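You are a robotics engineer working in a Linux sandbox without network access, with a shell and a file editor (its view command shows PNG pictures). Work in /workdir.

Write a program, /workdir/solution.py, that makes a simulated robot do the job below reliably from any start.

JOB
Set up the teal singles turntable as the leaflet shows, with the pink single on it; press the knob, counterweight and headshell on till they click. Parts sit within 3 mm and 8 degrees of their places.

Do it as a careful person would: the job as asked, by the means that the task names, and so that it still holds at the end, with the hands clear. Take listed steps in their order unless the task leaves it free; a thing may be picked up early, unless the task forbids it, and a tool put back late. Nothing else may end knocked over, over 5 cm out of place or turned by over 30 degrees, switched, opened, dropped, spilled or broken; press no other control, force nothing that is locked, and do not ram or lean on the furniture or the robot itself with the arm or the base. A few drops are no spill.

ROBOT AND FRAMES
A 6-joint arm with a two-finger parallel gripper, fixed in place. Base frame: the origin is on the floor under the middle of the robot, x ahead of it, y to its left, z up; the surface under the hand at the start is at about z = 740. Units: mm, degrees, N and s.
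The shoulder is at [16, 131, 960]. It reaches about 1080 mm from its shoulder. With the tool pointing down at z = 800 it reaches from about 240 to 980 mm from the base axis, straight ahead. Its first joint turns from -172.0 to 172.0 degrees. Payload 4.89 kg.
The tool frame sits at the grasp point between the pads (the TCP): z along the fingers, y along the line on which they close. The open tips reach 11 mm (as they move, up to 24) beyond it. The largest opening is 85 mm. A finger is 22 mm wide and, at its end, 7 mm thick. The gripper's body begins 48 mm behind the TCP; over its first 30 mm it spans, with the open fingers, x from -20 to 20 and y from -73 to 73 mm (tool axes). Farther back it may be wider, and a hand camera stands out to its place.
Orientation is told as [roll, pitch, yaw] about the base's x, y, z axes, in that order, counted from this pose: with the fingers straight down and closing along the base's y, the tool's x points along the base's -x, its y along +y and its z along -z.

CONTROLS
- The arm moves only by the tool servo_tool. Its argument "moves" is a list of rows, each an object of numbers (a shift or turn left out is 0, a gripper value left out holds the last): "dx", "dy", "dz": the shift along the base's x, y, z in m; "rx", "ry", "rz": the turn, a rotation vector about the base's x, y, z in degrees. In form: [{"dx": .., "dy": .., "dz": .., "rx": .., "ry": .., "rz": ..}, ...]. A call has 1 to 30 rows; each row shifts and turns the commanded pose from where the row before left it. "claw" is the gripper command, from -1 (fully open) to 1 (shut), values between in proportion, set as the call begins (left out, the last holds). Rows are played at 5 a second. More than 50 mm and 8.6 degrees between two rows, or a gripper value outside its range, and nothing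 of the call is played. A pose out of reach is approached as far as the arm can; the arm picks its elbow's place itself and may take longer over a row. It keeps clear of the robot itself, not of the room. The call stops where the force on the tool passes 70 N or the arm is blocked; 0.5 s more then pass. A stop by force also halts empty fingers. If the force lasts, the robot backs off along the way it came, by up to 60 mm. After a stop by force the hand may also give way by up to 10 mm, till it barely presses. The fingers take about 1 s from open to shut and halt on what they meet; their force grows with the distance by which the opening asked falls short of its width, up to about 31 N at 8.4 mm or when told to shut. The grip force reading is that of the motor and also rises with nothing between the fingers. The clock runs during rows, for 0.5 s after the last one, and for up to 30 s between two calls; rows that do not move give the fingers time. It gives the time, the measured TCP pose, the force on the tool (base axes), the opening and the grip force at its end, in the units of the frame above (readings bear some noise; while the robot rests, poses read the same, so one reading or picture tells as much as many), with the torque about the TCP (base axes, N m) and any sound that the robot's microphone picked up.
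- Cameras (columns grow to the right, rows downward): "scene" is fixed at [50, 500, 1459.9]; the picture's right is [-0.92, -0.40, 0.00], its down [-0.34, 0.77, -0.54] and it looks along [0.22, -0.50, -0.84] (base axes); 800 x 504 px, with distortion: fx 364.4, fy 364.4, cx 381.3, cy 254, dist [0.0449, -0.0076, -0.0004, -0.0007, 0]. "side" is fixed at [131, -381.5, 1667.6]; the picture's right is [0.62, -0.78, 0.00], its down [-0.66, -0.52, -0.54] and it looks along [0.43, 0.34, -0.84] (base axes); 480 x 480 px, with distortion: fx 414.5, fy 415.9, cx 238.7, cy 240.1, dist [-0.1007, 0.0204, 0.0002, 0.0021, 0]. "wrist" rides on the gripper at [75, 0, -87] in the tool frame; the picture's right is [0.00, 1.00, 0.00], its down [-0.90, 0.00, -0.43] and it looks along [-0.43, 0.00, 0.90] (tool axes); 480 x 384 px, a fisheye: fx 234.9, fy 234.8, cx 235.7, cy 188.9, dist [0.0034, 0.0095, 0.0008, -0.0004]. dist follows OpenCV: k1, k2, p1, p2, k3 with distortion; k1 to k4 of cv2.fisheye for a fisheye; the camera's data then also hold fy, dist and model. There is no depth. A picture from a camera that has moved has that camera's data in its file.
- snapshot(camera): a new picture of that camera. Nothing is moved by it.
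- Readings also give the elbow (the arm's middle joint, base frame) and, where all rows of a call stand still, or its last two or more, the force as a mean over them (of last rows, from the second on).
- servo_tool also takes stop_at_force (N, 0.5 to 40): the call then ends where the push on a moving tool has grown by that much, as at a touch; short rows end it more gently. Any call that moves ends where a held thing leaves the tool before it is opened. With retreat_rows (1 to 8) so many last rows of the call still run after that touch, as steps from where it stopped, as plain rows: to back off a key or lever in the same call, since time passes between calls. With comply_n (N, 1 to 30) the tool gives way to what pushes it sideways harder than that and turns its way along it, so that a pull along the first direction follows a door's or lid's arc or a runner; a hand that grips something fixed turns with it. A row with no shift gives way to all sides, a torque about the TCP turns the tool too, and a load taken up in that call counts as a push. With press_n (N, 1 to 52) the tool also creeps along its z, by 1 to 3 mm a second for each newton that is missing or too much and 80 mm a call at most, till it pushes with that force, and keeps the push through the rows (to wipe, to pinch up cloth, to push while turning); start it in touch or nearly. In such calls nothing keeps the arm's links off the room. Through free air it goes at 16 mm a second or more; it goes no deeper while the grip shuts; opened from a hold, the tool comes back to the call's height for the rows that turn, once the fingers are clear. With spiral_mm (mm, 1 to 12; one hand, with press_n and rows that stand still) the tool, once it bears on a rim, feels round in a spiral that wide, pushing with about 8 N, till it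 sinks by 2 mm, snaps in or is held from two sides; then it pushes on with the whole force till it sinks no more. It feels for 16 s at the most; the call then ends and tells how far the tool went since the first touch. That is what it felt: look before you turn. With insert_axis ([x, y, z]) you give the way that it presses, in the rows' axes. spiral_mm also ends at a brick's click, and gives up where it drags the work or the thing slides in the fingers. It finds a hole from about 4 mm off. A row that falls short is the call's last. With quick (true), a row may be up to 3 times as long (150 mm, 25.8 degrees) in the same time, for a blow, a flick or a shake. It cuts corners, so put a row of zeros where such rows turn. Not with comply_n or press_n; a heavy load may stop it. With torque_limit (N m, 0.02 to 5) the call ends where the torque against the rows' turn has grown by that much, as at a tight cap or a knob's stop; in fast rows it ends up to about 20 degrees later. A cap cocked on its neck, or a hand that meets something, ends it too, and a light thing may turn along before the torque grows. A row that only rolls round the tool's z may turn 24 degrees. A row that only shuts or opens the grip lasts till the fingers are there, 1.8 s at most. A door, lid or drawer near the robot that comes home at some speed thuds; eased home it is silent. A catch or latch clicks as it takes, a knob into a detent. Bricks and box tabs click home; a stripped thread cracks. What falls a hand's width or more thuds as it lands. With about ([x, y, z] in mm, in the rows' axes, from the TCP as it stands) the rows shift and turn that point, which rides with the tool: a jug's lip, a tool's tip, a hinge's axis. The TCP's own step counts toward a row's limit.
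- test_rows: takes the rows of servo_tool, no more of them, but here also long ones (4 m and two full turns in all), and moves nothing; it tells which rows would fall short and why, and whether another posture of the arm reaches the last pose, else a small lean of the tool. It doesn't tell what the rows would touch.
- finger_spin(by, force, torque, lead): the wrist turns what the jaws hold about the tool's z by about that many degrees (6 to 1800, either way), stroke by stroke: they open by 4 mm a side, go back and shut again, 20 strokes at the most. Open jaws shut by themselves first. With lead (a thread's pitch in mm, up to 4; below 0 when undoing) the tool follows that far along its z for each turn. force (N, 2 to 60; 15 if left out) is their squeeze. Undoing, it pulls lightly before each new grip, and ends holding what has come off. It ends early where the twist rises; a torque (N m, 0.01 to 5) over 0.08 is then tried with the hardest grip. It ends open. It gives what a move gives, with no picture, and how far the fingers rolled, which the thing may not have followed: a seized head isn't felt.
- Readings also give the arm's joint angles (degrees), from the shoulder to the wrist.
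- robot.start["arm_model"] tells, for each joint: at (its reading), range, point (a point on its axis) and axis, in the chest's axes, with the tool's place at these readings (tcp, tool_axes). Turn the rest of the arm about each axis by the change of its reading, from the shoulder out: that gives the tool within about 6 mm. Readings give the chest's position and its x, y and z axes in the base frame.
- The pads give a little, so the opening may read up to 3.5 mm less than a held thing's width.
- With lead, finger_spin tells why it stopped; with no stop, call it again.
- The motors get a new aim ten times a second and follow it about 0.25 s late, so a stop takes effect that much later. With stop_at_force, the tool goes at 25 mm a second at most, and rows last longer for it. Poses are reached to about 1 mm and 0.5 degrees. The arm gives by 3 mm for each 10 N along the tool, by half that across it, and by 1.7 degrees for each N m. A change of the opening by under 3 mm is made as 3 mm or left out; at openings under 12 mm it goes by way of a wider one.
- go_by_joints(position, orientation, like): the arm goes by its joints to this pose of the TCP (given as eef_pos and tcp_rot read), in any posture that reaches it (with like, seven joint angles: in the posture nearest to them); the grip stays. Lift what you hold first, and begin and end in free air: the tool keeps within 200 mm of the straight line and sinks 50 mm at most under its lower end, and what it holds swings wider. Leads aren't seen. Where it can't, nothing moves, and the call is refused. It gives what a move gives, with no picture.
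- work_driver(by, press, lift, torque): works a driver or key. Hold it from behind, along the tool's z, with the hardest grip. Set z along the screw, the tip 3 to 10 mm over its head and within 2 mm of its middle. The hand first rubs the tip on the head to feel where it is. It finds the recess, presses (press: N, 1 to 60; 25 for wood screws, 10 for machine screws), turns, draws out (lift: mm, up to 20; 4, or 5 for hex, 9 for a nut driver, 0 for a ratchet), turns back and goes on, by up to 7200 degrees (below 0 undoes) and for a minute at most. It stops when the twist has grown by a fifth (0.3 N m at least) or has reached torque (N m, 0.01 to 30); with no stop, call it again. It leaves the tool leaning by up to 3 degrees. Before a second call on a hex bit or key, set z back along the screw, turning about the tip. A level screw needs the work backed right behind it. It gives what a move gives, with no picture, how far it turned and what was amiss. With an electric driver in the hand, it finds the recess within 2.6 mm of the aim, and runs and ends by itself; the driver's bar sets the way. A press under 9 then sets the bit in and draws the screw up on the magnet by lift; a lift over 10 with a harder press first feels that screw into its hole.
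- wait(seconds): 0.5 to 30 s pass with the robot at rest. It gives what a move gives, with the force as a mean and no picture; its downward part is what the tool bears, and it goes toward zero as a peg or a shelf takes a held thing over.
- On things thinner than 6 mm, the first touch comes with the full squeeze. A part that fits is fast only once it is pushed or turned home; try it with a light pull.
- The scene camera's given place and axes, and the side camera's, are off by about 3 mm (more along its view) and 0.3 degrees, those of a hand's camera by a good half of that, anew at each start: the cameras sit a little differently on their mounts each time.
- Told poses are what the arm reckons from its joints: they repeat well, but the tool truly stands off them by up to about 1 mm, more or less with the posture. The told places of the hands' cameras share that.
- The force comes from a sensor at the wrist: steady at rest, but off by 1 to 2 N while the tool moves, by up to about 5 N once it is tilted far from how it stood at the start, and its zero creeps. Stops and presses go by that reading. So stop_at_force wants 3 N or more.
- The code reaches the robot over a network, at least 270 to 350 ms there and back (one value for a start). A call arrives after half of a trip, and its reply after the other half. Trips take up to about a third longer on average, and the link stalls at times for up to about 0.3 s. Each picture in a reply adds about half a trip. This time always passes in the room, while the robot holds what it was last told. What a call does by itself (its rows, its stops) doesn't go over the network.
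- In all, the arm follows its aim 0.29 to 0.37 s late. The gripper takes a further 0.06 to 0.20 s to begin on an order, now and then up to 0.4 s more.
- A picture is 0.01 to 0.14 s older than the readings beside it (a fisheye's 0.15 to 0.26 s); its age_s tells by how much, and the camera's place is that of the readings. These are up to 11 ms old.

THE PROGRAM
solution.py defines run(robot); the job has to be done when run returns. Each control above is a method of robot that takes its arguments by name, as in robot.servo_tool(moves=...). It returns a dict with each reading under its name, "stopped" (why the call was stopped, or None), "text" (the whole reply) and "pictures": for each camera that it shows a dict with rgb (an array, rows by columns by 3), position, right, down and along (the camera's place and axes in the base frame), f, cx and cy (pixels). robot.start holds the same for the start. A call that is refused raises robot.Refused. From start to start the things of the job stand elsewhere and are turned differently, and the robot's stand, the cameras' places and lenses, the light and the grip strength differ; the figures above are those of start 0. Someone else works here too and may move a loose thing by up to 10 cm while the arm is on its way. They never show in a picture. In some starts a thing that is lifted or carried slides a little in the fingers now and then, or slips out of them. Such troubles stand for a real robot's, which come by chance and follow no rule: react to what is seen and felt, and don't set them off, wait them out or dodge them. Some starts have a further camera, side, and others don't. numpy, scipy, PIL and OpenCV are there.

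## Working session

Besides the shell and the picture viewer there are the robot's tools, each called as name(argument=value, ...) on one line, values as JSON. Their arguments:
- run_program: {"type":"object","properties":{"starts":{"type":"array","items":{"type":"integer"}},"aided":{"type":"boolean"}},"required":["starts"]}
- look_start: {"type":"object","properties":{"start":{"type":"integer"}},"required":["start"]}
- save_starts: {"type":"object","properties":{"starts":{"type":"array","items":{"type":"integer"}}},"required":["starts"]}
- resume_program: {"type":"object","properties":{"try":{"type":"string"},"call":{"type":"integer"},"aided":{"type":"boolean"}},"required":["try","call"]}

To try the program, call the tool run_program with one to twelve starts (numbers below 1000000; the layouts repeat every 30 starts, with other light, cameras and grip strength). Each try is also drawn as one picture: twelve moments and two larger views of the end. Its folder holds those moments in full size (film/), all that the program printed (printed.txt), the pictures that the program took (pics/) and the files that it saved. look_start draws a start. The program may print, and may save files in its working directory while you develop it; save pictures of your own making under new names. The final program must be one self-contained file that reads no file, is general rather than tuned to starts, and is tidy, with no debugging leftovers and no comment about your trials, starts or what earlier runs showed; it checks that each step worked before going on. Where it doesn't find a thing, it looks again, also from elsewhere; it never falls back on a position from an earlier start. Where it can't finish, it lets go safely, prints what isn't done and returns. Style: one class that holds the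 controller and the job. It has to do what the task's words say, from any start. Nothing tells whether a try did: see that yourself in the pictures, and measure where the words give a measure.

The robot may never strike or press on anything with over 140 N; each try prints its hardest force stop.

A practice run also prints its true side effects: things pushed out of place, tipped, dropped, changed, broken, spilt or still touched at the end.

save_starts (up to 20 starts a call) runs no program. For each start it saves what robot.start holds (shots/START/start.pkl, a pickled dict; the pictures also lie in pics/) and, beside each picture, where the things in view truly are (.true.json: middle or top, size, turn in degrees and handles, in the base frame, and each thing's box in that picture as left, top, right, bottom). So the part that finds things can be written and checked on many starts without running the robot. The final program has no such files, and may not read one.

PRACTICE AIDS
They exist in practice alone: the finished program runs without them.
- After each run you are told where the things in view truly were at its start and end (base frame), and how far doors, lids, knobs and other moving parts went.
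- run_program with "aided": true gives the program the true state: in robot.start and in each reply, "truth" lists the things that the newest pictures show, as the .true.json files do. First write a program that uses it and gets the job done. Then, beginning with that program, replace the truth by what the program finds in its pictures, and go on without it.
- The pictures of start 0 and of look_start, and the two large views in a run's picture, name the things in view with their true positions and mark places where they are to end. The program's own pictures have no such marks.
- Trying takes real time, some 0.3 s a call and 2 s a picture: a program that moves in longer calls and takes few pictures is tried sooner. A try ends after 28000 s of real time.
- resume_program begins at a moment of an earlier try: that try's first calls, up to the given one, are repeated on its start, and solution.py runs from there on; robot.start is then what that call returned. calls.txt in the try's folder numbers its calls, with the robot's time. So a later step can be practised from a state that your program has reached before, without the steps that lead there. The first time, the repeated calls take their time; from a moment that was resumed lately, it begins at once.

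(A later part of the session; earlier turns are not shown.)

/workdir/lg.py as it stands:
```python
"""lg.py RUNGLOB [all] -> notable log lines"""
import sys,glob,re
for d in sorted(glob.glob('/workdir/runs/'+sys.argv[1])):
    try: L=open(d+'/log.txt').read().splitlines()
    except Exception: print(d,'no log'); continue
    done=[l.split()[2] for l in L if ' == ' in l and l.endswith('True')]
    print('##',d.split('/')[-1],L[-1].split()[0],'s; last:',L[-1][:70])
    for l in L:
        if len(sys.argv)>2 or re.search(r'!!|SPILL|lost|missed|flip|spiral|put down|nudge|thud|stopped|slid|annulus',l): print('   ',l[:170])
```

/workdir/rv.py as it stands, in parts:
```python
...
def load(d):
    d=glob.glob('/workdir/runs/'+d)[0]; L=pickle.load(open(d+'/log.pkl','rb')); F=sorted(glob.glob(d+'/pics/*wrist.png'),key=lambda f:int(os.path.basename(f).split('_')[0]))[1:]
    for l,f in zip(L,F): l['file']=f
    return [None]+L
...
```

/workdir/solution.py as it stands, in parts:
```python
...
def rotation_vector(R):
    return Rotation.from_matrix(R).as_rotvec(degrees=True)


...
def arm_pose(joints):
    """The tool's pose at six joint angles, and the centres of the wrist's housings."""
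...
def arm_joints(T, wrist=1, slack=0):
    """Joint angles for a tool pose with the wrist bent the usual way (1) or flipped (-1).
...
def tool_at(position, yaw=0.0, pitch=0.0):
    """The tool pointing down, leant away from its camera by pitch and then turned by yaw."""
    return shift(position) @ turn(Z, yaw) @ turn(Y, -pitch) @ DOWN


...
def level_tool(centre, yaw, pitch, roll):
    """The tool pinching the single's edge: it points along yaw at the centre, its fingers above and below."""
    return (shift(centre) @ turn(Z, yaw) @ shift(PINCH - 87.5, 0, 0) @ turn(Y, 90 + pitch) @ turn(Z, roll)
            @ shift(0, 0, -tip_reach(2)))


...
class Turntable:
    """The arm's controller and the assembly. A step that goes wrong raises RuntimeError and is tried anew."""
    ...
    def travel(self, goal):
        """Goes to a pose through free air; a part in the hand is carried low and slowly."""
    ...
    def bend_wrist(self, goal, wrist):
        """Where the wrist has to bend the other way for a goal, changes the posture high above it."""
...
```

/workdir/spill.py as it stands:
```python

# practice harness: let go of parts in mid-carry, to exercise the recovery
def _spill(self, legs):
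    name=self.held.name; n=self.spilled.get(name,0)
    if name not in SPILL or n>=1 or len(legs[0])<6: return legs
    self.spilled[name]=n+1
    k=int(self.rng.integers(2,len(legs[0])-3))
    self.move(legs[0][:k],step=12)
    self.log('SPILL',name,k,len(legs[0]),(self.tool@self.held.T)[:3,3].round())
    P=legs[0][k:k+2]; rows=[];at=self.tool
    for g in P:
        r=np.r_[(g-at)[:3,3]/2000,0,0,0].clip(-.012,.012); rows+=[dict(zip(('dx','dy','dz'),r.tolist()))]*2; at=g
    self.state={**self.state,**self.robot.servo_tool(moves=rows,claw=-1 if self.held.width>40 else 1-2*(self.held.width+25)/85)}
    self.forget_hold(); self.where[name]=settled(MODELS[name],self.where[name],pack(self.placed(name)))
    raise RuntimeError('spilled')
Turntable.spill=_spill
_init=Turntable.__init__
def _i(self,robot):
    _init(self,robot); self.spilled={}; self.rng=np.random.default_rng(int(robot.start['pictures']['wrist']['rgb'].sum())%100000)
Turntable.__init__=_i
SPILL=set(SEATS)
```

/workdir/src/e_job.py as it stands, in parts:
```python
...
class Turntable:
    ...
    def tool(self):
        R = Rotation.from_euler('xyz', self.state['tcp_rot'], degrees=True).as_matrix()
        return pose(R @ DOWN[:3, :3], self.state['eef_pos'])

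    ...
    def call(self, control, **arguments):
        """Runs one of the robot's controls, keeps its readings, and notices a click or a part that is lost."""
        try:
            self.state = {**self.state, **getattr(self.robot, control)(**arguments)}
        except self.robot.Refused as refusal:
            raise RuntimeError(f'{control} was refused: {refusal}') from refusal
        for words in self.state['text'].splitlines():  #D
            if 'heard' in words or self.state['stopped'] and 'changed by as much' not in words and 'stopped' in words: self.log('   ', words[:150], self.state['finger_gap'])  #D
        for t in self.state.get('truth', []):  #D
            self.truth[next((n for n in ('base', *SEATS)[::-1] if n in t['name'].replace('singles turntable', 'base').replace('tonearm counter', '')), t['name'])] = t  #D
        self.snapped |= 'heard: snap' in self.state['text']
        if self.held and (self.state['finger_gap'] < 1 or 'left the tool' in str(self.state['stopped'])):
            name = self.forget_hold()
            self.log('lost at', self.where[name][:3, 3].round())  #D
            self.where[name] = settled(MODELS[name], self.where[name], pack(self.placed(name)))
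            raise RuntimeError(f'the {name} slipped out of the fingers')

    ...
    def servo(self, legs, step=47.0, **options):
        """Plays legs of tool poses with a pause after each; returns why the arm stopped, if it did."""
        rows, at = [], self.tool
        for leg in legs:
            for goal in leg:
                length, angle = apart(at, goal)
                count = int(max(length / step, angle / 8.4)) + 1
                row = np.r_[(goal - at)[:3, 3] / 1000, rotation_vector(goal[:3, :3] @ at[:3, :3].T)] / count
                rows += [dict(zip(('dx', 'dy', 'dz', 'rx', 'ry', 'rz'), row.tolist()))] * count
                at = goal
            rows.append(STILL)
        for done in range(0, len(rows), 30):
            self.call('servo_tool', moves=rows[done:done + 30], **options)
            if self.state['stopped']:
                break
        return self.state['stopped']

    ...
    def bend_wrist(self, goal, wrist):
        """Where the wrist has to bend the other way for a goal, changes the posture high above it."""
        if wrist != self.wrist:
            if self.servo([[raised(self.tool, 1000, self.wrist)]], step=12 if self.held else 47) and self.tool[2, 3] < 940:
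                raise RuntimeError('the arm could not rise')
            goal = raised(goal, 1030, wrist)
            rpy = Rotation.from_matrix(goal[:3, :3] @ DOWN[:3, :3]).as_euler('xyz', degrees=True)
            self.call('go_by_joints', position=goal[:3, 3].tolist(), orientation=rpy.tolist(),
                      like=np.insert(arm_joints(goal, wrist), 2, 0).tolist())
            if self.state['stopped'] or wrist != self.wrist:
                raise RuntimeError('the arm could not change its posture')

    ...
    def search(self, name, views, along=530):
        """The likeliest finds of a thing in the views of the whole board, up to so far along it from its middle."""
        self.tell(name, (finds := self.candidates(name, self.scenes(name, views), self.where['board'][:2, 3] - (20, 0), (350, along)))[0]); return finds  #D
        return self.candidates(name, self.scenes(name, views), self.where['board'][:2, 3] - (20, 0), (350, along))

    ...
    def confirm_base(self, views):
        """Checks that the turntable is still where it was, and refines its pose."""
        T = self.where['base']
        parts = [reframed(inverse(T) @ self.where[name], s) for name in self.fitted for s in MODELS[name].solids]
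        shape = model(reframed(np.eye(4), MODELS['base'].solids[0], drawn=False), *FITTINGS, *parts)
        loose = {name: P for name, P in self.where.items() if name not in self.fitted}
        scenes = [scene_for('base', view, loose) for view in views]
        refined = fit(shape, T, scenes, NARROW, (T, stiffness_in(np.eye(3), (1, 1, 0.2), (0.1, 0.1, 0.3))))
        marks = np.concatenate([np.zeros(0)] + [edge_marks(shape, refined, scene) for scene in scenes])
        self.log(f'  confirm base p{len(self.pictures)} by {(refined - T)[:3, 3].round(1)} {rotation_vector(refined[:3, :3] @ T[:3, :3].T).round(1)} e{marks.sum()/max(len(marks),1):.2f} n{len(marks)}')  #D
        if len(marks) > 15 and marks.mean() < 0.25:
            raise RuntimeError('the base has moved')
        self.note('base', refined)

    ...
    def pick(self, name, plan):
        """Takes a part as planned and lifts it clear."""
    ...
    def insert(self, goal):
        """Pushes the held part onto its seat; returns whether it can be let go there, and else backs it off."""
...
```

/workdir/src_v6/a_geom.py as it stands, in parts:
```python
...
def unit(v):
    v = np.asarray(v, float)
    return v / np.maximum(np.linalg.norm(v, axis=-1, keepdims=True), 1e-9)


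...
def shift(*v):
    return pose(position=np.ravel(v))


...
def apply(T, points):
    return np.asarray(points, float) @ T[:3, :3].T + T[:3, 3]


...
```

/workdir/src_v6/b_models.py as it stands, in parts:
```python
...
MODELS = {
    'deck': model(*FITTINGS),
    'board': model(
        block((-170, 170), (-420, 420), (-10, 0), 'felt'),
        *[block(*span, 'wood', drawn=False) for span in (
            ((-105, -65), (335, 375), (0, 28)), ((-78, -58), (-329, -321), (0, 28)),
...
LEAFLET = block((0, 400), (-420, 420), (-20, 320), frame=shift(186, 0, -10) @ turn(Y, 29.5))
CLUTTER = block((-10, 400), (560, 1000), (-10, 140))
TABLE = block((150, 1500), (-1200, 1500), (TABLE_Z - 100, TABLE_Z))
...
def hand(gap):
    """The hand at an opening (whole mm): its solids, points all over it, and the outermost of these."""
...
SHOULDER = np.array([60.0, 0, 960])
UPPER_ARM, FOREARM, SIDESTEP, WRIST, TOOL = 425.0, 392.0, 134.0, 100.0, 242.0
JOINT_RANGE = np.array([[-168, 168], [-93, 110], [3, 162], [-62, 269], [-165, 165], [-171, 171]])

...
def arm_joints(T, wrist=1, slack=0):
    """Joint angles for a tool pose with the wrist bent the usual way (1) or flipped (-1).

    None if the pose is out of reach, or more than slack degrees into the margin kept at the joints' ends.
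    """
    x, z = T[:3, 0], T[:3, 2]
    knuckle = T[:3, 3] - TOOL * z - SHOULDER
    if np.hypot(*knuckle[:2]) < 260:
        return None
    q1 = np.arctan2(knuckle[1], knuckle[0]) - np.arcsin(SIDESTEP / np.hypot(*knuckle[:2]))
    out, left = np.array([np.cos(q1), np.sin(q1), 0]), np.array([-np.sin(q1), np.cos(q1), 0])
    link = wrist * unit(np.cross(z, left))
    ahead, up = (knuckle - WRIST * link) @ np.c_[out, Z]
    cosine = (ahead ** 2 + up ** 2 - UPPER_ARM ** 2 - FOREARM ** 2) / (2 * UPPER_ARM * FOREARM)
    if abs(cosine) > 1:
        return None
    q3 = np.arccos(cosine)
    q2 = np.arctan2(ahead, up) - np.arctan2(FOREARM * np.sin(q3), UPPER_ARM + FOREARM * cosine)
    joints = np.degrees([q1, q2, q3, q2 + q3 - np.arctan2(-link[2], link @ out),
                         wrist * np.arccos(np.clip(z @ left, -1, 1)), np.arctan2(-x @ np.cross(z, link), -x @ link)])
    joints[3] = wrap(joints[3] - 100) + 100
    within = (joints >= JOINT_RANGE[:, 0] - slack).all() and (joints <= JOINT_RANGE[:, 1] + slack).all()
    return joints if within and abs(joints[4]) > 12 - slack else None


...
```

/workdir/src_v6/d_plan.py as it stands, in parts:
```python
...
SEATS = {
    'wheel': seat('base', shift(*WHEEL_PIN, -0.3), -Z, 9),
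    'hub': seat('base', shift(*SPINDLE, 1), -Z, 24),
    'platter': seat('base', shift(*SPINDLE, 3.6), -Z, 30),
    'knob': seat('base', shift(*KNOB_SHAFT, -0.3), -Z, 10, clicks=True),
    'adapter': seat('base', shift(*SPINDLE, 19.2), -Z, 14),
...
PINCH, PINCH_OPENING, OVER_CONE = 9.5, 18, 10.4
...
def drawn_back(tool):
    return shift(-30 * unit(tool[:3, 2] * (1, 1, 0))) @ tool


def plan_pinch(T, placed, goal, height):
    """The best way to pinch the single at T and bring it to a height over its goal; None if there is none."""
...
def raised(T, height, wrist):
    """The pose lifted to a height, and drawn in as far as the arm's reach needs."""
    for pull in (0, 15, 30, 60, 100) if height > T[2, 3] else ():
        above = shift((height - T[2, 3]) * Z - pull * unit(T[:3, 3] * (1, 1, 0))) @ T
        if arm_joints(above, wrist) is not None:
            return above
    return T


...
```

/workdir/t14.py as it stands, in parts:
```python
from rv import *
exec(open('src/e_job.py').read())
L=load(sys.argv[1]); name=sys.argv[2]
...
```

resume_program(try="039_start151001", call=305)

```text
start 151001: the program ran to its end; ended at 728 s after 3 calls; force stops 0; side effects: none; picture: runs/040_start151001/film.png
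truly, at the start (base frame, mm): singles turntable middle [640.0, -50.0, 794.0], turned -90.0 degrees; spindle hub middle [586.0, 354.0, 771.0], turned -16.0 degrees; drive wheel middle [513.0, 305.0, 755.0], turned 26.0 degrees; small platter middle [720.0, 235.0, 758.0], turned -82.0 degrees; centre adapter middle [535.0, 150.0, 756.0], turned -16.0 degrees; pink vinyl single middle [722.0, -350.0, 796.0], turned -90.0 degrees; short tonearm middle [580.0, -341.0, 764.0], turned 171.0 degrees; red headshell middle [530.0, -354.0, 758.0], turned -10.0 degrees; tonearm counterweight middle [532.0, -255.0, 763.0], turned 0.0 degrees; cream speed knob middle [465.0, -282.0, 748.0], turned -93.0 degrees; beige felt board middle [660.0, -50.0, 770.0], turned -90.0 degrees; turntable leaflet middle [958.0, -37.0, 873.0], turned -92.0 degrees
truly, at the end (base frame, mm): singles turntable middle [640.0, -50.0, 794.0], turned -90.0 degrees; spindle hub middle [640.0, -10.0, 796.0], turned -98.0 degrees; drive wheel middle [695.0, -10.0, 795.0], turned -7.0 degrees; small platter middle [641.0, -10.0, 802.0], turned -90.0 degrees; centre adapter middle [641.0, -9.0, 816.0], turned -32.0 degrees; pink vinyl single middle [641.0, -9.0, 811.0], turned 100.0 degrees; short tonearm middle [648.0, -145.0, 822.0], turned -90.0 degrees; red headshell middle [559.0, -145.0, 829.0], turned -90.0 degrees; tonearm counterweight middle [719.0, -145.0, 833.0], turned -96.0 degrees; cream speed knob middle [554.0, -108.0, 798.0], turned -93.0 degrees; beige felt board middle [660.0, -50.0, 770.0], turned -90.0 degrees; turntable leaflet middle [958.0, -37.0, 873.0], turned -92.0 degrees
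30 rows from [684. 114. 898.] [[0.0, 0.0, 0.009, 0.0, 0.0, 0.0], [0.0], [-0.003, -0.004, -0.001, -0.722, -6.499, -1.91], [-0.003, -0.004, -0.001, -0.722, -6.499, -1.91]]
t: 725.1
eef_pos: [684.2, 114.4, 897.6]
tcp_rot: [86.8, -0.3, 160.3]
wrist_force: [-5.7, -0.3, 2.0]
wrist_torque: [0.15, -0.13, 0.68]
finger_gap: 85.3
grip_force: 0.1
joint angles: [16.0, 66.5, 0.0, 41.1, 23.0, 144.1, -94.7]
elbow: [432.9, 114.0, 1128.9]
out of reach, approached as far as the arm can: row 1 (row 1: the arm would meet the robot's body; short by 9.0 mm and 0.0 degrees)
joints allow a turn about the tool's z of: [140.0, -80.0]
chest position: [-0.0, 0.1, 960.2]
chest axes: [[1.0, 0.0, 0.0], [0.0, 1.0, 0.0], [0.0, 0.0, 1.0]]
11 rows from [684. 114. 898.] [[-0.001, -0.002, 0.002, 0.425, -4.418, -4.58], [-0.001, -0.002, 0.002, 0.425, -4.418, -4.58], [-0.001, -0.001, 0.003, 0.706, -4.291, -4.588], [-0.001, -0.001, 0.003, 0.706, -4.291, -4.588]]
t: 728.3
eef_pos: [673.1, 103.5, 908.1]
tcp_rot: [60.2, 20.6, 117.5]
wrist_force: [-3.9, -2.2, 1.5]
wrist_torque: [0.22, -0.44, 0.07]
finger_gap: 85.3
grip_force: 0.0
joint angles: [7.5, 59.5, 0.0, 40.8, 41.9, 117.4, -82.4]
elbow: [422.0, 54.9, 1176.2]
joints allow a turn about the tool's z of: [250.0, -90.0]
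chest position: [-0.0, 0.1, 960.2]
chest axes: [[1.0, 0.0, 0.0], [0.0, 1.0, 0.0], [0.0, 0.0, 1.0]]
!! the arm fell short
```

```bash
cd /workdir && python build.py && cat >> solution.py <<'E'


def run(robot):
    import pickle
    j=Turntable(robot); rng=np.random.default_rng(1); out=[]
    for wrist in (1,-1):
        home=tool_at((600,0,1050),0,0) if wrist==1 else level_tool(np.array([760.,0,1030]),-10,10,90)
        if wrist==1: j.travel(home)
        else: j.bend_wrist(home,-1)
        q0=arm_joints(j.tool,wrist,8)
        n=0
        while n<260:
            q=np.array([rng.uniform(-40,40),rng.uniform(-10,70),rng.uniform(20,158),rng.uniform(-55,200),wrist*rng.uniform(20,163),rng.uniform(-168,168)])
            T=arm_pose(q)[0]
            if not (T[2,2]<0.05 and 780<T[2,3]<1080 and T[0,3]>330 and arm_joints(T,wrist) is not None): continue
            n+=1
            path=[q0+t*(q-q0) for t in np.linspace(0,1,31)]; P=[arm_pose(p)[0] for p in path]; P[0]=j.tool
            rows=[dict(zip(('dx','dy','dz','rx','ry','rz'),np.r_[(b-a)[:3,3]/1000,rotation_vector(b[:3,:3]@a[:3,:3].T)].tolist())) for a,b in zip(P,P[1:])]
            try: text=robot.test_rows(moves=rows)['text']
            except robot.Refused as e: text='REFUSED '+str(e)
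            out.append((np.array(path),text))
    pickle.dump(out,open('rows.pkl','wb'))
E
```

```text
2015 lines
```

resume_program(try="039_start151001", call=1)

```text
start 151001: the program ran to its end; ended at 178 s after 523 calls; force stops 0; side effects: none; picture: runs/041_start151001/film.png
truly, at the start (base frame, mm): singles turntable middle [640.0, -50.0, 794.0], turned -90.0 degrees; spindle hub middle [586.0, 354.0, 771.0], turned -16.0 degrees; drive wheel middle [513.0, 305.0, 755.0], turned 26.0 degrees; small platter middle [720.0, 235.0, 758.0], turned -82.0 degrees; centre adapter middle [535.0, 150.0, 756.0], turned -16.0 degrees; pink vinyl single middle [722.0, -350.0, 796.0], turned -90.0 degrees; short tonearm middle [580.0, -341.0, 764.0], turned 171.0 degrees; red headshell middle [530.0, -354.0, 758.0], turned -10.0 degrees; tonearm counterweight middle [532.0, -255.0, 763.0], turned 0.0 degrees; cream speed knob middle [465.0, -282.0, 748.0], turned -93.0 degrees; beige felt board middle [660.0, -50.0, 770.0], turned -90.0 degrees; turntable leaflet middle [958.0, -37.0, 873.0], turned -92.0 degrees
truly, at the end (base frame, mm): singles turntable middle [640.0, -50.0, 794.0], turned -90.0 degrees; spindle hub middle [586.0, 354.0, 771.0], turned -16.0 degrees; drive wheel middle [513.0, 305.0, 755.0], turned 26.0 degrees; small platter middle [720.0, 235.0, 758.0], turned -82.0 degrees; centre adapter middle [535.0, 150.0, 756.0], turned -16.0 degrees; pink vinyl single middle [722.0, -350.0, 796.0], turned -90.0 degrees; short tonearm middle [580.0, -341.0, 764.0], turned 171.0 degrees; red headshell middle [530.0, -354.0, 758.0], turned -10.0 degrees; tonearm counterweight middle [532.0, -255.0, 763.0],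 turned 0.0 degrees; cream speed knob middle [465.0, -282.0, 748.0], turned -93.0 degrees; beige felt board middle [660.0, -50.0, 770.0], turned -90.0 degrees; turntable leaflet middle [958.0, -37.0, 873.0], turned -92.0 degrees
```

```bash
cd /workdir && python build.py; python - <<'E'
import pickle,re,collections,glob
R=pickle.load(open(glob.glob('runs/041_*/rows.pkl')[0],'rb'))
c=collections.Counter(re.sub(r'[-\d.]+','N',t)[:110] for _,t in R)
for k,v in c.most_common(8): print(v,repr(k))
print([t for _,t in R if 'body' in t][0][:500])
E
```

```text
2015 lines
494 'every row is in reach'
5 "would fall short: row N, N, N (row N: the arm would meet the robot's body; short by N mm and N degrees; no cle"
5 "would fall short: row N, N (row N: the arm would meet the robot's body; short by N mm and N degrees; no clear "
4 "would fall short: row N, N, N, N (row N: the arm would meet the robot's body; short by N mm and N degrees; no "
3 "would fall short: row N, N (row N: the arm would meet the robot's body; short by N mm and N degrees; another p"
2 "would fall short: row N, N, N, N, N (row N: the arm would meet the robot's body; short by N mm and N degrees; "
2 "would fall short: row N, N, N, N (row N: the arm would meet the robot's body; short by N mm and N degrees; ano"
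2 "would fall short: row N, N, N (row N: the arm would meet the robot's body; short by N mm and N degrees; anothe"
would fall short: row 28, 29, 30 (row 28: the arm would meet the robot's body; short by 9.0 mm and 3.0 degrees; no clear posture reaches the last pose from here; it does with the tool turned by [4.0, 10.0, -11.0] degrees about the base axes)
```

```bash
cd /workdir && cat > t33.py <<'E'
from dev import *
import re
R=pickle.load(open(glob.glob('runs/041_*/rows.pkl')[0],'rb'))
def forearm(q):
    q1,q2,q3=np.radians(q[:3]); out=np.array([np.cos(q1),np.sin(q1),0]); left=np.array([-np.sin(q1),np.cos(q1),0])
    e=SHOULDER+UPPER_ARM*(np.sin(q2)*out+np.cos(q2)*Z); return e,np.sin(q2+q3)*out+np.cos(q2+q3)*Z
pts=hand(85).points
def clear(q,P):
    T=arm_pose(q)[0]; e,u=forearm(q); d=apply(T,P)-e; t=(d@u).clip(0,FOREARM)
    return np.linalg.norm(d-t[:,None]*u,axis=1).min()
axis=np.array([(0,0,z) for z in (-150,-120,-90,-60,-30,0)]+[(75,0,-90)])
bad=[];good=[]
for path,t in R:
    m=re.match(r'would fall short: row (\d+)',t)
    k=int(m.group(1)) if m else 31
    good+=list(path[10:k])
    if m: bad.append((path[k],t[t.find('(')+8:][:28],re.search(r'short by ([\d.]+)',t).group(1)))
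for q,t,s in bad: print(q.round().astype(int),t,s,round(clear(q,pts)),round(clear(q,axis)),arm_pose(q)[0][:3,3].round().astype(int))
q=np.array([16,66.5,41.1,23,144.1,-94.7]); print('limit',clear(q,pts),clear(q,axis))
G=np.array([(clear(q,pts),clear(q,axis)) for q in good]); print(np.sort(G[:,0])[[0,3,10,30,100]].round(),np.sort(G[:,1])[[0,3,10,30,100]].round())
E
python t33.py
```

```text
[ 24  -5 132 149 148  51]  the arm would meet the robo 9.0 68 123 [ 471  104 1068]
[-17  59  62 124 149  75]  the arm would meet the robo 12.0 69 122 [ 812 -301  859]
[  15   56   60  114  148 -144]  the arm would meet the robo 14.0 70 123 [850 135 891]
[ -33   35   84   39  152 -121]  the arm would meet the robo 5.0 61 118 [ 432 -332 1004]
[  11   61   36   63  151 -141]  the arm would meet the robo 7.0 65 119 [838  70 963]
[ 10  28 114 140 149  46]  the arm would meet the robo 4.0 67 122 [601  24 897]
[ -9  60  60 170 154 -91]  the arm would meet the robo 6.0 67 107 [ 886 -223  984]
[ 21  65  58  33 155  99]  the arm would meet the robo 11.0 64 115 [662 138 828]
[ -9  23 125 168 148  46]  the arm would meet the robo 5.0 67 123 [ 554 -147  935]
[ 18  40 108 184 150  49]  the arm would meet the robo 10.0 64 120 [687 120 918]
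[  -9   53   93  162  148 -111]  the arm would meet the robo 7.0 69 123 [ 731 -182  794]
[ 19  29 106 134 150  32]  the arm would meet the robo 4.0 70 118 [636 119 930]
[ 36   6 145 153 147  50]  the arm would meet the robo 7.0 69 124 [378 145 917]
[  -2   18  123  173  148 -135]  the arm would meet the robo 5.0 68 123 [ 590  -86 1009]
[ -34   49   59   51  152 -134]  the arm would meet the robo 9.0 61 118 [ 555 -436  976]
[  18   56   66  -41 -156   96]  the arm would meet the robo 6.0 54 85 [676 110 867]
[  -8   42   88    2 -154   99]  the arm would meet the robo 6.0 63 116 [ 651 -169  883]
[   2   58   61  -28 -155   98]  the arm would meet the robo 3.0 61 102 [737 -57 854]
[  -9   56   96  -50 -155  -17]  the arm would meet the robo 4.0 62 89 [ 443 -148  792]
[ -17   32  124   11 -147  -45]  the arm would meet the robo 4.0 70 124 [ 398 -176  797]
[  -5   31  118   -2 -156   89]  the arm would meet the robo 8.0 66 105 [ 430 -119  853]
[ -15   17  123   39 -148  113]  the arm would meet the robo 9.0 68 123 [ 512 -196  948]
[  14   57   53  -34 -154  133]  the arm would meet the robo 7.0 59 116 [768  86 910]
[  -9   30  129   11 -148  -74]  the arm would meet the robo 6.0 71 123 [ 380 -121  801]
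[ -15   57   71  -20 -151  -67]  the arm would meet the robo 7.0 63 120 [ 663 -239  797]
[ -24   26  111   -9 -149  118]  the arm would meet the robo 8.0 66 122 [ 429 -248  893]
limit 61.05038539548958 114.75961413550021
[11. 14. 22. 31. 47.] [42. 49. 56. 64. 80.]
```

```bash
cd /workdir && cp -r src src_v7 && python - <<'E'
def sub(p,a,b):
    s=open(p).read(); assert s.count(a)==1,(p,a); open(p,'w').write(s.replace(a,b))
sub('src/b_models.py',"[-62, 269], [-165, 165], [-171, 171]","[-62, 269], [-140, 140], [-171, 171]")
sub('src/b_models.py',"    if np.hypot(*knuckle[:2]) < 260:\n","    if np.hypot(*knuckle[:2]) < 260 - 2 * slack:\n")
sub('src/d_plan.py',"""    for pull in (0, 15, 30, 60, 100) if height > T[2, 3] else ():
        above = shift((height - T[2, 3]) * Z - pull * unit(T[:3, 3] * (1, 1, 0))) @ T
        if arm_joints(above, wrist) is not None:
""","""    for slack, pull in product((0, 6), (0, 15, 30, 60, 100)) if height > T[2, 3] else ():
        above = shift((height - T[2, 3]) * Z - pull * unit(T[:3, 3] * (1, 1, 0))) @ T
        if arm_joints(above, wrist, slack) is not None:
""")
sub('src/e_job.py',"""            if self.servo([[raised(self.tool, 1000, self.wrist)]], step=12 if self.held else 47) and self.tool[2, 3] < 940:
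""","""            self.servo([[raised(self.tool, 1000, self.wrist)]], step=12 if self.held else 47)
            if self.tool[2, 3] < 940:
""")
sub('src/e_job.py',"""            if self.state['stopped']:
                break
""","""            if self.state['stopped'] or 'out of reach' in self.state['text']:
                break
""")
sub('src/e_job.py',"like=np.insert(arm_joints(goal, wrist), 2, 0).tolist())","like=np.insert(arm_joints(goal, wrist, slack=8), 2, 0).tolist())")
sub('src/e_job.py',"marks.mean() < 0.25:","marks.mean() < (0.31 if len(views) > 1 else 0.25):")
sub('src/e_job.py',"""            if 'heard' in words or""","""            if 'heard' in words or 'out of reach' in words or""")
E
cat > t34.py <<'E'
from rv import *
rng=np.random.default_rng(0); seen={}
for d in sorted(glob.glob('runs/021_*')+glob.glob('runs/03[0349]_*')):
    n=int(d.split('start')[1])%30
    if n in seen: continue
    seen[n]=1; L=load(d[5:])
    p=[i for i in range(1,len(L)) if L[i]['held'] and L[i]['held'][0]=='single'][0]
    W=dict(L[p-1]['where']); out=set(); bad=0
    for k in range(3):
        D=shift(*rng.normal(0,1.5*(k>0),2),0)
        placed=[(D@P,s) for m,P in W.items() if m!='single' for s in MODELS[m].bulk]+[(W['board'],s) for s in (LEAFLET,CLUTTER)]+[(np.eye(4),TABLE)]
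        pl=plan_pinch(D@W['single'],placed,D@W['base']@SEATS['single'].T,OVER_CONE)
        if pl is None: out.add(None); continue
        T=level_tool(pl.centre,pl.place.yaw,pl.place.pitch,pl.place.roll); w=pl.place.wrist
        out.add(((pl.pick.yaw,pl.pick.pitch,pl.pick.wrist),(pl.place.yaw,pl.place.pitch,w),round(arm_joints(T,w)[4])))
        for _ in range(10):
            B=shift(rng.normal(0,1.5,3))@drawn_back(T); U=raised(B,B[2,3]+70,w)
            bad+=U is B or (w<0 and raised(U,1000,w) is U)
    print(n,bad,out,flush=True)
E
python build.py && time python t34.py
```

```text
2016 lines
20 0 {((-10, 14, -1), (-10, 3, -1), -80)}
21 0 {((-10, 14, -1), (10, 3, -1), -71)}
22 0 {((-10, 14, -1), (-10, 3, -1), -99)}
23 0 {((-10, 14, -1), (10, 3, -1), -44)}
24 0 {((-10, 14, -1), (-10, 3, -1), -80), ((-10, 14, -1), (-10, 3, -1), -79)}
25 0 {((-10, 14, -1), (10, 3, -1), -65), ((-10, 14, -1), (10, 3, -1), -64)}
26 0 {((50, 11, 1), (80, 6, 1), 28)}
27 0 {((60, 8, 1), (80, 3, 1), 28)}
28 0 {((0, 14, -1), (-20, 3, -1), -109), ((0, 14, -1), (-20, 3, -1), -108)}
29 0 {((-10, 14, -1), (-20, 3, -1), -105)}
0 0 {((60, 11, 1), (90, 3, 1), 37)}
1 0 {((60, 8, 1), (80, 9, 1), 25)}
14 0 {((-10, 14, -1), (0, 3, -1), -78), ((-10, 14, -1), (0, 3, -1), -77)}
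15 0 {((-10, 14, -1), (10, 3, -1), -66)}
16 0 {((-10, 14, -1), (0, 3, -1), -43)}
17 0 {((-10, 14, -1), (-10, 3, -1), -104), ((-10, 14, -1), (-10, 3, -1), -103), ((-10, 14, -1), (-10, 6, -1), -103)}
18 0 {((-40, 14, -1), (40, 21, -1), -24)}
19 0 {((-10, 14, -1), (-10, 3, -1), -111), ((-10, 14, -1), (-10, 3, -1), -110)}
2 0 {((-10, 14, -1), (-10, 3, -1), -102)}
3 0 {((-10, 14, -1), (0, 3, -1), -47), ((-10, 14, -1), (0, 3, -1), -48)}
4 0 {((60, 8, 1), (80, 6, 1), 26)}
5 0 {((-10, 14, -1), (0, 3, -1), -78)}
6 0 {((-10, 14, -1), (0, 3, -1), -83), ((-10, 14, -1), (10, 3, -1), -63)}
7 0 {((50, 11, 1), (80, 9, 1), 27)}
8 0 {((70, 8, 1), (80, 6, 1), 25)}
9 0 {((-10, 14, -1), (10, 3, -1), -46)}
10 0 {((-10, 14, -1), (10, 3, -1), -45), ((-10, 14, -1), (10, 3, -1), -44)}
11 0 {((-10, 14, -1), (-20, 12, -1), -103), ((-10, 14, -1), (20, 9, -1), -18)}
12 0 {((-10, 14, -1), (-10, 3, -1), -105), ((-10, 14, -1), (-10, 3, -1), -104)}
13 0 {((-10, 14, -1), (0, 3, -1), -52)}
real	3m6.190s
user	2m14.758s
sys	0m31.880s
```

```bash
cd /workdir && ls && wc -l solution.py src/*.py && cat build.py
```

```text
around.py
build.py
camlib.py
collect.py
crop.py
data.py
dev.py
ends.py
final_026.py
final_035.py
full.py
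lg.py
lib0.py
meas.py
mont.py
pics
runs
rv.py
shots
solution.py
spill.py
src
src_old
src_v1
src_v2
src_v3
src_v4
src_v5
src_v6
src_v7
start0
t1.py
t10.py
t11.py
t12.py
t13.py
t14.py
t15.py
t16.py
t17.py
t18.py
t19.py
t2.py
t20.py
t21.py
t22.py
t23.py
t24.py
t25.py
t26.py
t27.py
t28.py
t29.py
t3.py
t30.py
t31.py
t32.py
t33.py
t34.py
t4.py
t5.py
t6.py
t7.py
t8.py
t9.py
tab.py
tones.pkl
up.py
v
x1.py
x2.py
x3.py
x4.py
x5.py
x6.py
x7.py
  2016 solution.py
   222 src/a_geom.py
   144 src/b_models.py
   494 src/c_vision.py
   371 src/d_plan.py
   784 src/e_job.py
  4031 total
"""build.py [final] | [resume RUN PIC [extra.py]]"""
import glob,sys,re,pickle
s=''.join(open(f).read() for f in sorted(glob.glob('/workdir/src/[a-e]_*.py')))
if 'final' in sys.argv: s=''.join(l for l in s.splitlines(True) if not l.rstrip().endswith('#D'))
else: s=s.replace('X, Y, Z = np.eye(3)\n','X, Y, Z = np.eye(3)\nnp.set_printoptions(suppress=True)\n')
if 'resume' in sys.argv:
    d=glob.glob('/workdir/runs/'+sys.argv[2])[0]; p=int(sys.argv[3]); L=pickle.load(open(d+'/log.pkl','rb'))
    snaps=[l.split()[0] for l in open(d+'/calls.txt') if 'snapshot' in l]; off=len(snaps)-len(L)
    st=L[min(p,len(L)-1)]; print('call',snaps[p-1+off],'offset',off,st.get('fitted'))
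    s+=f'''
import pickle
def run(robot):
    j=Turntable(robot); st=pickle.loads({pickle.dumps({k:st.get(k) for k in ('where','mount','white','fitted')})!r})
    j.where,j.mount,j.white=st['where'],st['mount'],st['white']; j.fitted=st['fitted'] or []
    j.state=robot.wait(seconds=0.5)
    try: experiment(j)
    finally: pickle.dump(j.pictures, open('log.pkl', 'wb'))
'''+(open(sys.argv[4]).read() if len(sys.argv)>4 else 'def experiment(j):\n    j.survey=lambda: None\n    j.run()\n')
if 'spill' in sys.argv: s+=open('/workdir/spill.py').read()
compile(s,'s','exec'); open('/workdir/solution.py','w').write(s); print(len(s.splitlines()),'lines')
```

run_program(starts=[311,341,371,288,318,348])

```text
start 311: the program ran to its end; ended at 868 s after 367 calls; force stops 0; side effects: none; picture: runs/042_start311/film.png
truly, at the start (base frame, mm): singles turntable middle [640.0, -50.0, 794.0], turned -90.0 degrees; spindle hub middle [586.0, 354.0, 771.0], turned -16.0 degrees; drive wheel middle [513.0, 305.0, 755.0], turned 26.0 degrees; small platter middle [720.0, 235.0, 758.0], turned -82.0 degrees; centre adapter middle [535.0, 150.0, 756.0], turned -16.0 degrees; pink vinyl single middle [722.0, -350.0, 796.0], turned -90.0 degrees; short tonearm middle [580.0, -341.0, 764.0], turned 171.0 degrees; red headshell middle [530.0, -354.0, 758.0], turned -10.0 degrees; tonearm counterweight middle [532.0, -255.0, 763.0], turned 0.0 degrees; cream speed knob middle [465.0, -282.0, 748.0], turned -93.0 degrees
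truly, at the end (base frame, mm): singles turntable middle [640.0, -50.0, 794.0], turned -90.0 degrees; spindle hub middle [640.0, -10.0, 796.0], turned -52.0 degrees; drive wheel middle [695.0, -10.0, 795.0], turned 11.0 degrees; small platter middle [640.0, -9.0, 802.0], turned -90.0 degrees; centre adapter middle [640.0, -10.0, 816.0], turned -13.0 degrees; pink vinyl single middle [639.0, -10.0, 811.0], turned -100.0 degrees; short tonearm middle [648.0, -145.0, 822.0], turned -90.0 degrees; red headshell middle [560.0, -144.0, 829.0], turned -90.0 degrees; tonearm counterweight middle [719.0, -145.0, 833.0], turned 90.0 degrees; cream speed knob middle [554.0, -108.0, 798.0], turned -93.0 degrees; beige felt board middle [660.0, -50.0, 770.0], turned -90.0 degrees; turntable leaflet middle [958.0, -37.0, 873.0], turned -92.0 degrees

start 341: the program ran to its end; ended at 772 s after 324 calls; force stops 0; side effects: none; picture: runs/042_start341/film.png
truly, at the start (base frame, mm): singles turntable middle [640.0, -50.0, 794.0], turned -90.0 degrees; spindle hub middle [586.0, 354.0, 771.0], turned -16.0 degrees; drive wheel middle [513.0, 305.0, 755.0], turned 26.0 degrees; small platter middle [720.0, 235.0, 758.0], turned -82.0 degrees; centre adapter middle [535.0, 150.0, 756.0], turned -16.0 degrees; pink vinyl single middle [722.0, -350.0, 796.0], turned -90.0 degrees; short tonearm middle [580.0, -341.0, 764.0], turned 171.0 degrees; red headshell middle [530.0, -354.0, 758.0], turned -10.0 degrees; tonearm counterweight middle [532.0, -255.0, 763.0], turned 0.0 degrees; cream speed knob middle [465.0, -282.0, 748.0], turned -93.0 degrees; beige felt board middle [660.0, -50.0, 770.0], turned -90.0 degrees
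truly, at the end (base frame, mm): singles turntable middle [640.0, -50.0, 794.0], turned -90.0 degrees; spindle hub middle [640.0, -10.0, 796.0], turned -110.0 degrees; drive wheel middle [695.0, -10.0, 795.0], turned -5.0 degrees; small platter middle [640.0, -11.0, 802.0], turned -90.0 degrees; centre adapter middle [640.0, -10.0, 816.0], turned -31.0 degrees; pink vinyl single middle [640.0, -10.0, 811.0], turned -100.0 degrees; short tonearm middle [648.0, -145.0, 822.0], turned -90.0 degrees; red headshell middle [559.0, -145.0, 829.0], turned -90.0 degrees; tonearm counterweight middle [719.0, -145.0, 833.0], turned 91.0 degrees; cream speed knob middle [554.0, -108.0, 798.0], turned -93.0 degrees; beige felt board middle [660.0, -50.0, 770.0], turned -90.0 degrees; turntable leaflet middle [958.0, -37.0, 873.0], turned -92.0 degrees

start 371: the program ran to its end; ended at 870 s after 364 calls; force stops 0; side effects: none; picture: runs/042_start371/film.png
truly, at the start (base frame, mm): singles turntable middle [640.0, -50.0, 794.0], turned -90.0 degrees; spindle hub middle [586.0, 354.0, 771.0], turned -16.0 degrees; drive wheel middle [513.0, 305.0, 755.0], turned 26.0 degrees; small platter middle [720.0, 235.0, 758.0], turned -82.0 degrees; centre adapter middle [535.0, 150.0, 756.0], turned -16.0 degrees; pink vinyl single middle [722.0, -350.0, 796.0], turned -90.0 degrees; short tonearm middle [580.0, -341.0, 764.0], turned 171.0 degrees; red headshell middle [530.0, -354.0, 758.0], turned -10.0 degrees; tonearm counterweight middle [532.0, -255.0, 763.0], turned 0.0 degrees; cream speed knob middle [465.0, -282.0, 748.0], turned -93.0 degrees; beige felt board middle [660.0, -50.0, 770.0], turned -90.0 degrees; turntable leaflet middle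 [958.0, -37.0, 873.0], turned -92.0 degrees
truly, at the end (base frame, mm): singles turntable middle [640.0, -50.0, 794.0], turned -90.0 degrees; spindle hub middle [640.0, -10.0, 796.0], turned -110.0 degrees; drive wheel middle [695.0, -10.0, 795.0], turned 3.0 degrees; small platter middle [641.0, -10.0, 802.0], turned -90.0 degrees; centre adapter middle [640.0, -9.0, 816.0], turned -4.0 degrees; pink vinyl single middle [640.0, -9.0, 811.0], turned -100.0 degrees; short tonearm middle [648.0, -145.0, 822.0], turned -91.0 degrees; red headshell middle [560.0, -144.0, 829.0], turned -91.0 degrees; tonearm counterweight middle [719.0, -145.0, 833.0], turned 103.0 degrees; cream speed knob middle [554.0, -108.0, 798.0], turned -93.0 degrees; beige felt board middle [660.0, -50.0, 770.0], turned -90.0 degrees; turntable leaflet middle [958.0, -37.0, 873.0], turned -92.0 degrees

start 288: the program ran to its end; ended at 816 s after 336 calls; force stops 0; side effects: none; picture: runs/042_start288/film.png
truly, at the start (base frame, mm): singles turntable middle [830.0, -69.0, 794.0], turned 174.0 degrees; spindle hub middle [739.0, 301.0, 771.0], turned -71.0 degrees; drive wheel middle [632.0, 176.0, 751.0], turned -112.0 degrees; small platter middle [870.0, 185.0, 758.0], turned -82.0 degrees; centre adapter middle [635.0, 57.0, 755.0], turned 129.0 degrees; pink vinyl single middle [872.0, -400.0, 796.0], turned -90.0 degrees; short tonearm middle [642.0, -581.0, 752.0], turned -65.0 degrees; red headshell middle [680.0, -404.0, 758.0], turned -10.0 degrees; tonearm counterweight middle [682.0, -305.0, 763.0], turned 0.0 degrees; cream speed knob middle [745.0, -538.0, 748.0], turned -16.0 degrees
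truly, at the end (base frame, mm): singles turntable middle [830.0, -69.0, 794.0], turned 174.0 degrees; spindle hub middle [870.0, -73.0, 796.0], turned -166.0 degrees; drive wheel middle [864.0, -128.0, 795.0], turned -179.0 degrees; small platter middle [870.0, -73.0, 802.0], turned -6.0 degrees; centre adapter middle [870.0, -73.0, 816.0], turned 127.0 degrees; pink vinyl single middle [869.0, -74.0, 811.0], turned -10.0 degrees; short tonearm middle [735.0, -66.0, 822.0], turned 174.0 degrees; red headshell middle [744.0, 21.0, 829.0], turned 174.0 degrees; tonearm counterweight middle [727.0, -137.0, 833.0], turned -5.0 degrees; cream speed knob middle [782.0, 23.0, 798.0], turned 83.0 degrees; beige felt board middle [810.0, -100.0, 770.0], turned -90.0 degrees; turntable leaflet middle [1103.0, -64.0, 873.0], turned -89.0 degrees

start 318: the program ran to its end; ended at 833 s after 338 calls; force stops 0; side effects: none; picture: runs/042_start318/film.png
truly, at the start (base frame, mm): singles turntable middle [830.0, -69.0, 794.0], turned 174.0 degrees; spindle hub middle [739.0, 301.0, 771.0], turned -71.0 degrees; drive wheel middle [632.0, 176.0, 751.0], turned -112.0 degrees; small platter middle [870.0, 185.0, 758.0], turned -82.0 degrees; centre adapter middle [635.0, 57.0, 755.0], turned 129.0 degrees; pink vinyl single middle [872.0, -400.0, 796.0], turned -90.0 degrees; short tonearm middle [642.0, -581.0, 752.0], turned -65.0 degrees; red headshell middle [680.0, -404.0, 758.0], turned -10.0 degrees; tonearm counterweight middle [682.0, -305.0, 763.0], turned 0.0 degrees; cream speed knob middle [745.0, -538.0, 748.0], turned -16.0 degrees
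truly, at the end (base frame, mm): singles turntable middle [830.0, -69.0, 794.0], turned 174.0 degrees; spindle hub middle [869.0, -73.0, 796.0], turned -168.0 degrees; drive wheel middle [864.0, -128.0, 795.0], turned -174.0 degrees; small platter middle [869.0, -74.0, 802.0], turned -6.0 degrees; centre adapter middle [869.0, -74.0, 816.0], turned 128.0 degrees; pink vinyl single middle [869.0, -74.0, 811.0], turned -10.0 degrees; short tonearm middle [735.0, -66.0, 822.0], turned 173.0 degrees; red headshell middle [745.0, 21.0, 829.0], turned 173.0 degrees; tonearm counterweight middle [727.0, -137.0, 833.0], turned 18.0 degrees; cream speed knob middle [782.0, 23.0, 798.0], turned 84.0 degrees; beige felt board middle [810.0, -100.0, 770.0], turned -90.0 degrees; turntable leaflet middle [1103.0, -64.0, 873.0], turned -89.0 degrees

start 348: the program ran to its end; ended at 862 s after 362 calls; force stops 0; side effects: none; picture: runs/042_start348/film.png
truly, at the start (base frame, mm): singles turntable middle [830.0, -69.0, 794.0], turned 174.0 degrees; spindle hub middle [738.0, 301.0, 771.0], turned -71.0 degrees; drive wheel middle [631.0, 176.0, 751.0], turned -112.0 degrees; small platter middle [870.0, 185.0, 758.0], turned -82.0 degrees; centre adapter middle [635.0, 57.0, 755.0], turned 129.0 degrees; pink vinyl single middle [872.0, -400.0, 796.0], turned -90.0 degrees; short tonearm middle [642.0, -581.0, 752.0], turned -65.0 degrees; red headshell middle [680.0, -404.0, 758.0], turned -10.0 degrees; tonearm counterweight middle [682.0, -305.0, 763.0], turned 0.0 degrees; cream speed knob middle [745.0, -538.0, 748.0], turned -16.0 degrees
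truly, at the end (base frame, mm): singles turntable middle [829.0, -69.0, 794.0], turned 174.0 degrees; spindle hub middle [869.0, -73.0, 796.0], turned -169.0 degrees; drive wheel middle [863.0, -128.0, 795.0], turned 180.0 degrees; small platter middle [869.0, -73.0, 802.0], turned -6.0 degrees; centre adapter middle [869.0, -73.0, 816.0], turned 127.0 degrees; pink vinyl single middle [869.0, -74.0, 811.0], turned -9.0 degrees; short tonearm middle [734.0, -66.0, 822.0], turned 174.0 degrees; red headshell middle [743.0, 22.0, 829.0], turned 174.0 degrees; tonearm counterweight middle [726.0, -137.0, 833.0], turned 174.0 degrees; cream speed knob middle [781.0, 23.0, 798.0], turned 40.0 degrees; beige felt board middle [810.0, -100.0, 770.0], turned -90.0 degrees; turntable leaflet middle [1103.0, -63.0, 873.0], turned -89.0 degrees
```

```bash
cd /workdir && for r in runs/042_*; do echo "== $r"; cat $r/printed.txt | head -5; done; python lg.py '042_*' | grep -v "it sank\|spiral" | cut -c1-220 | head -150
```

```text
== runs/042_start288
== runs/042_start311
== runs/042_start318
== runs/042_start341
== runs/042_start348
== runs/042_start371
## 042_start288 809 s; last: 809   refit weight p86 by [-0.1 -0.2  0. ] [ 0.  -0.  -0.1] t-0.03 e0.
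## 042_start311 860 s; last: 860   refit weight p103 by [ 0.5 -0.1 -0. ] [-0.  -0.1  0. ] t-0.29 e0
    193     stopped in row 16: the held thing left the tool; the commanded pose is now the measured one 0.0
    193 lost at [627. 254. 803.]
    193 !! the hub slipped out of the fingers
    282   slid
## 042_start318 825 s; last: 825   refit weight p89 by [-0.3 -0.2 -0.1] [-0.1  0.   0. ] t-0.10 e0.
## 042_start341 764 s; last: 764   refit weight p86 by [ 0.4 -0.1 -0.1] [ 0.  -0.1 -0. ] t-0.44 e0.
## 042_start348 854 s; last: 854   refit weight p99 by [-0.2 -0.2  0. ] [-0.1  0.  -0.1] t-0.02 e0.
    328 !! the knob has moved
## 042_start371 863 s; last: 863   refit weight p102 by [ 0.4 -0.  -0.2] [-0.  -0.1  0. ] t-0.33 e0
    429     stopped in row 1: the held thing left the tool; the commanded pose is now the measured one 0.0
    429 lost at [589. 138. 768.]
    429 !! the adapter slipped out of the fingers
```

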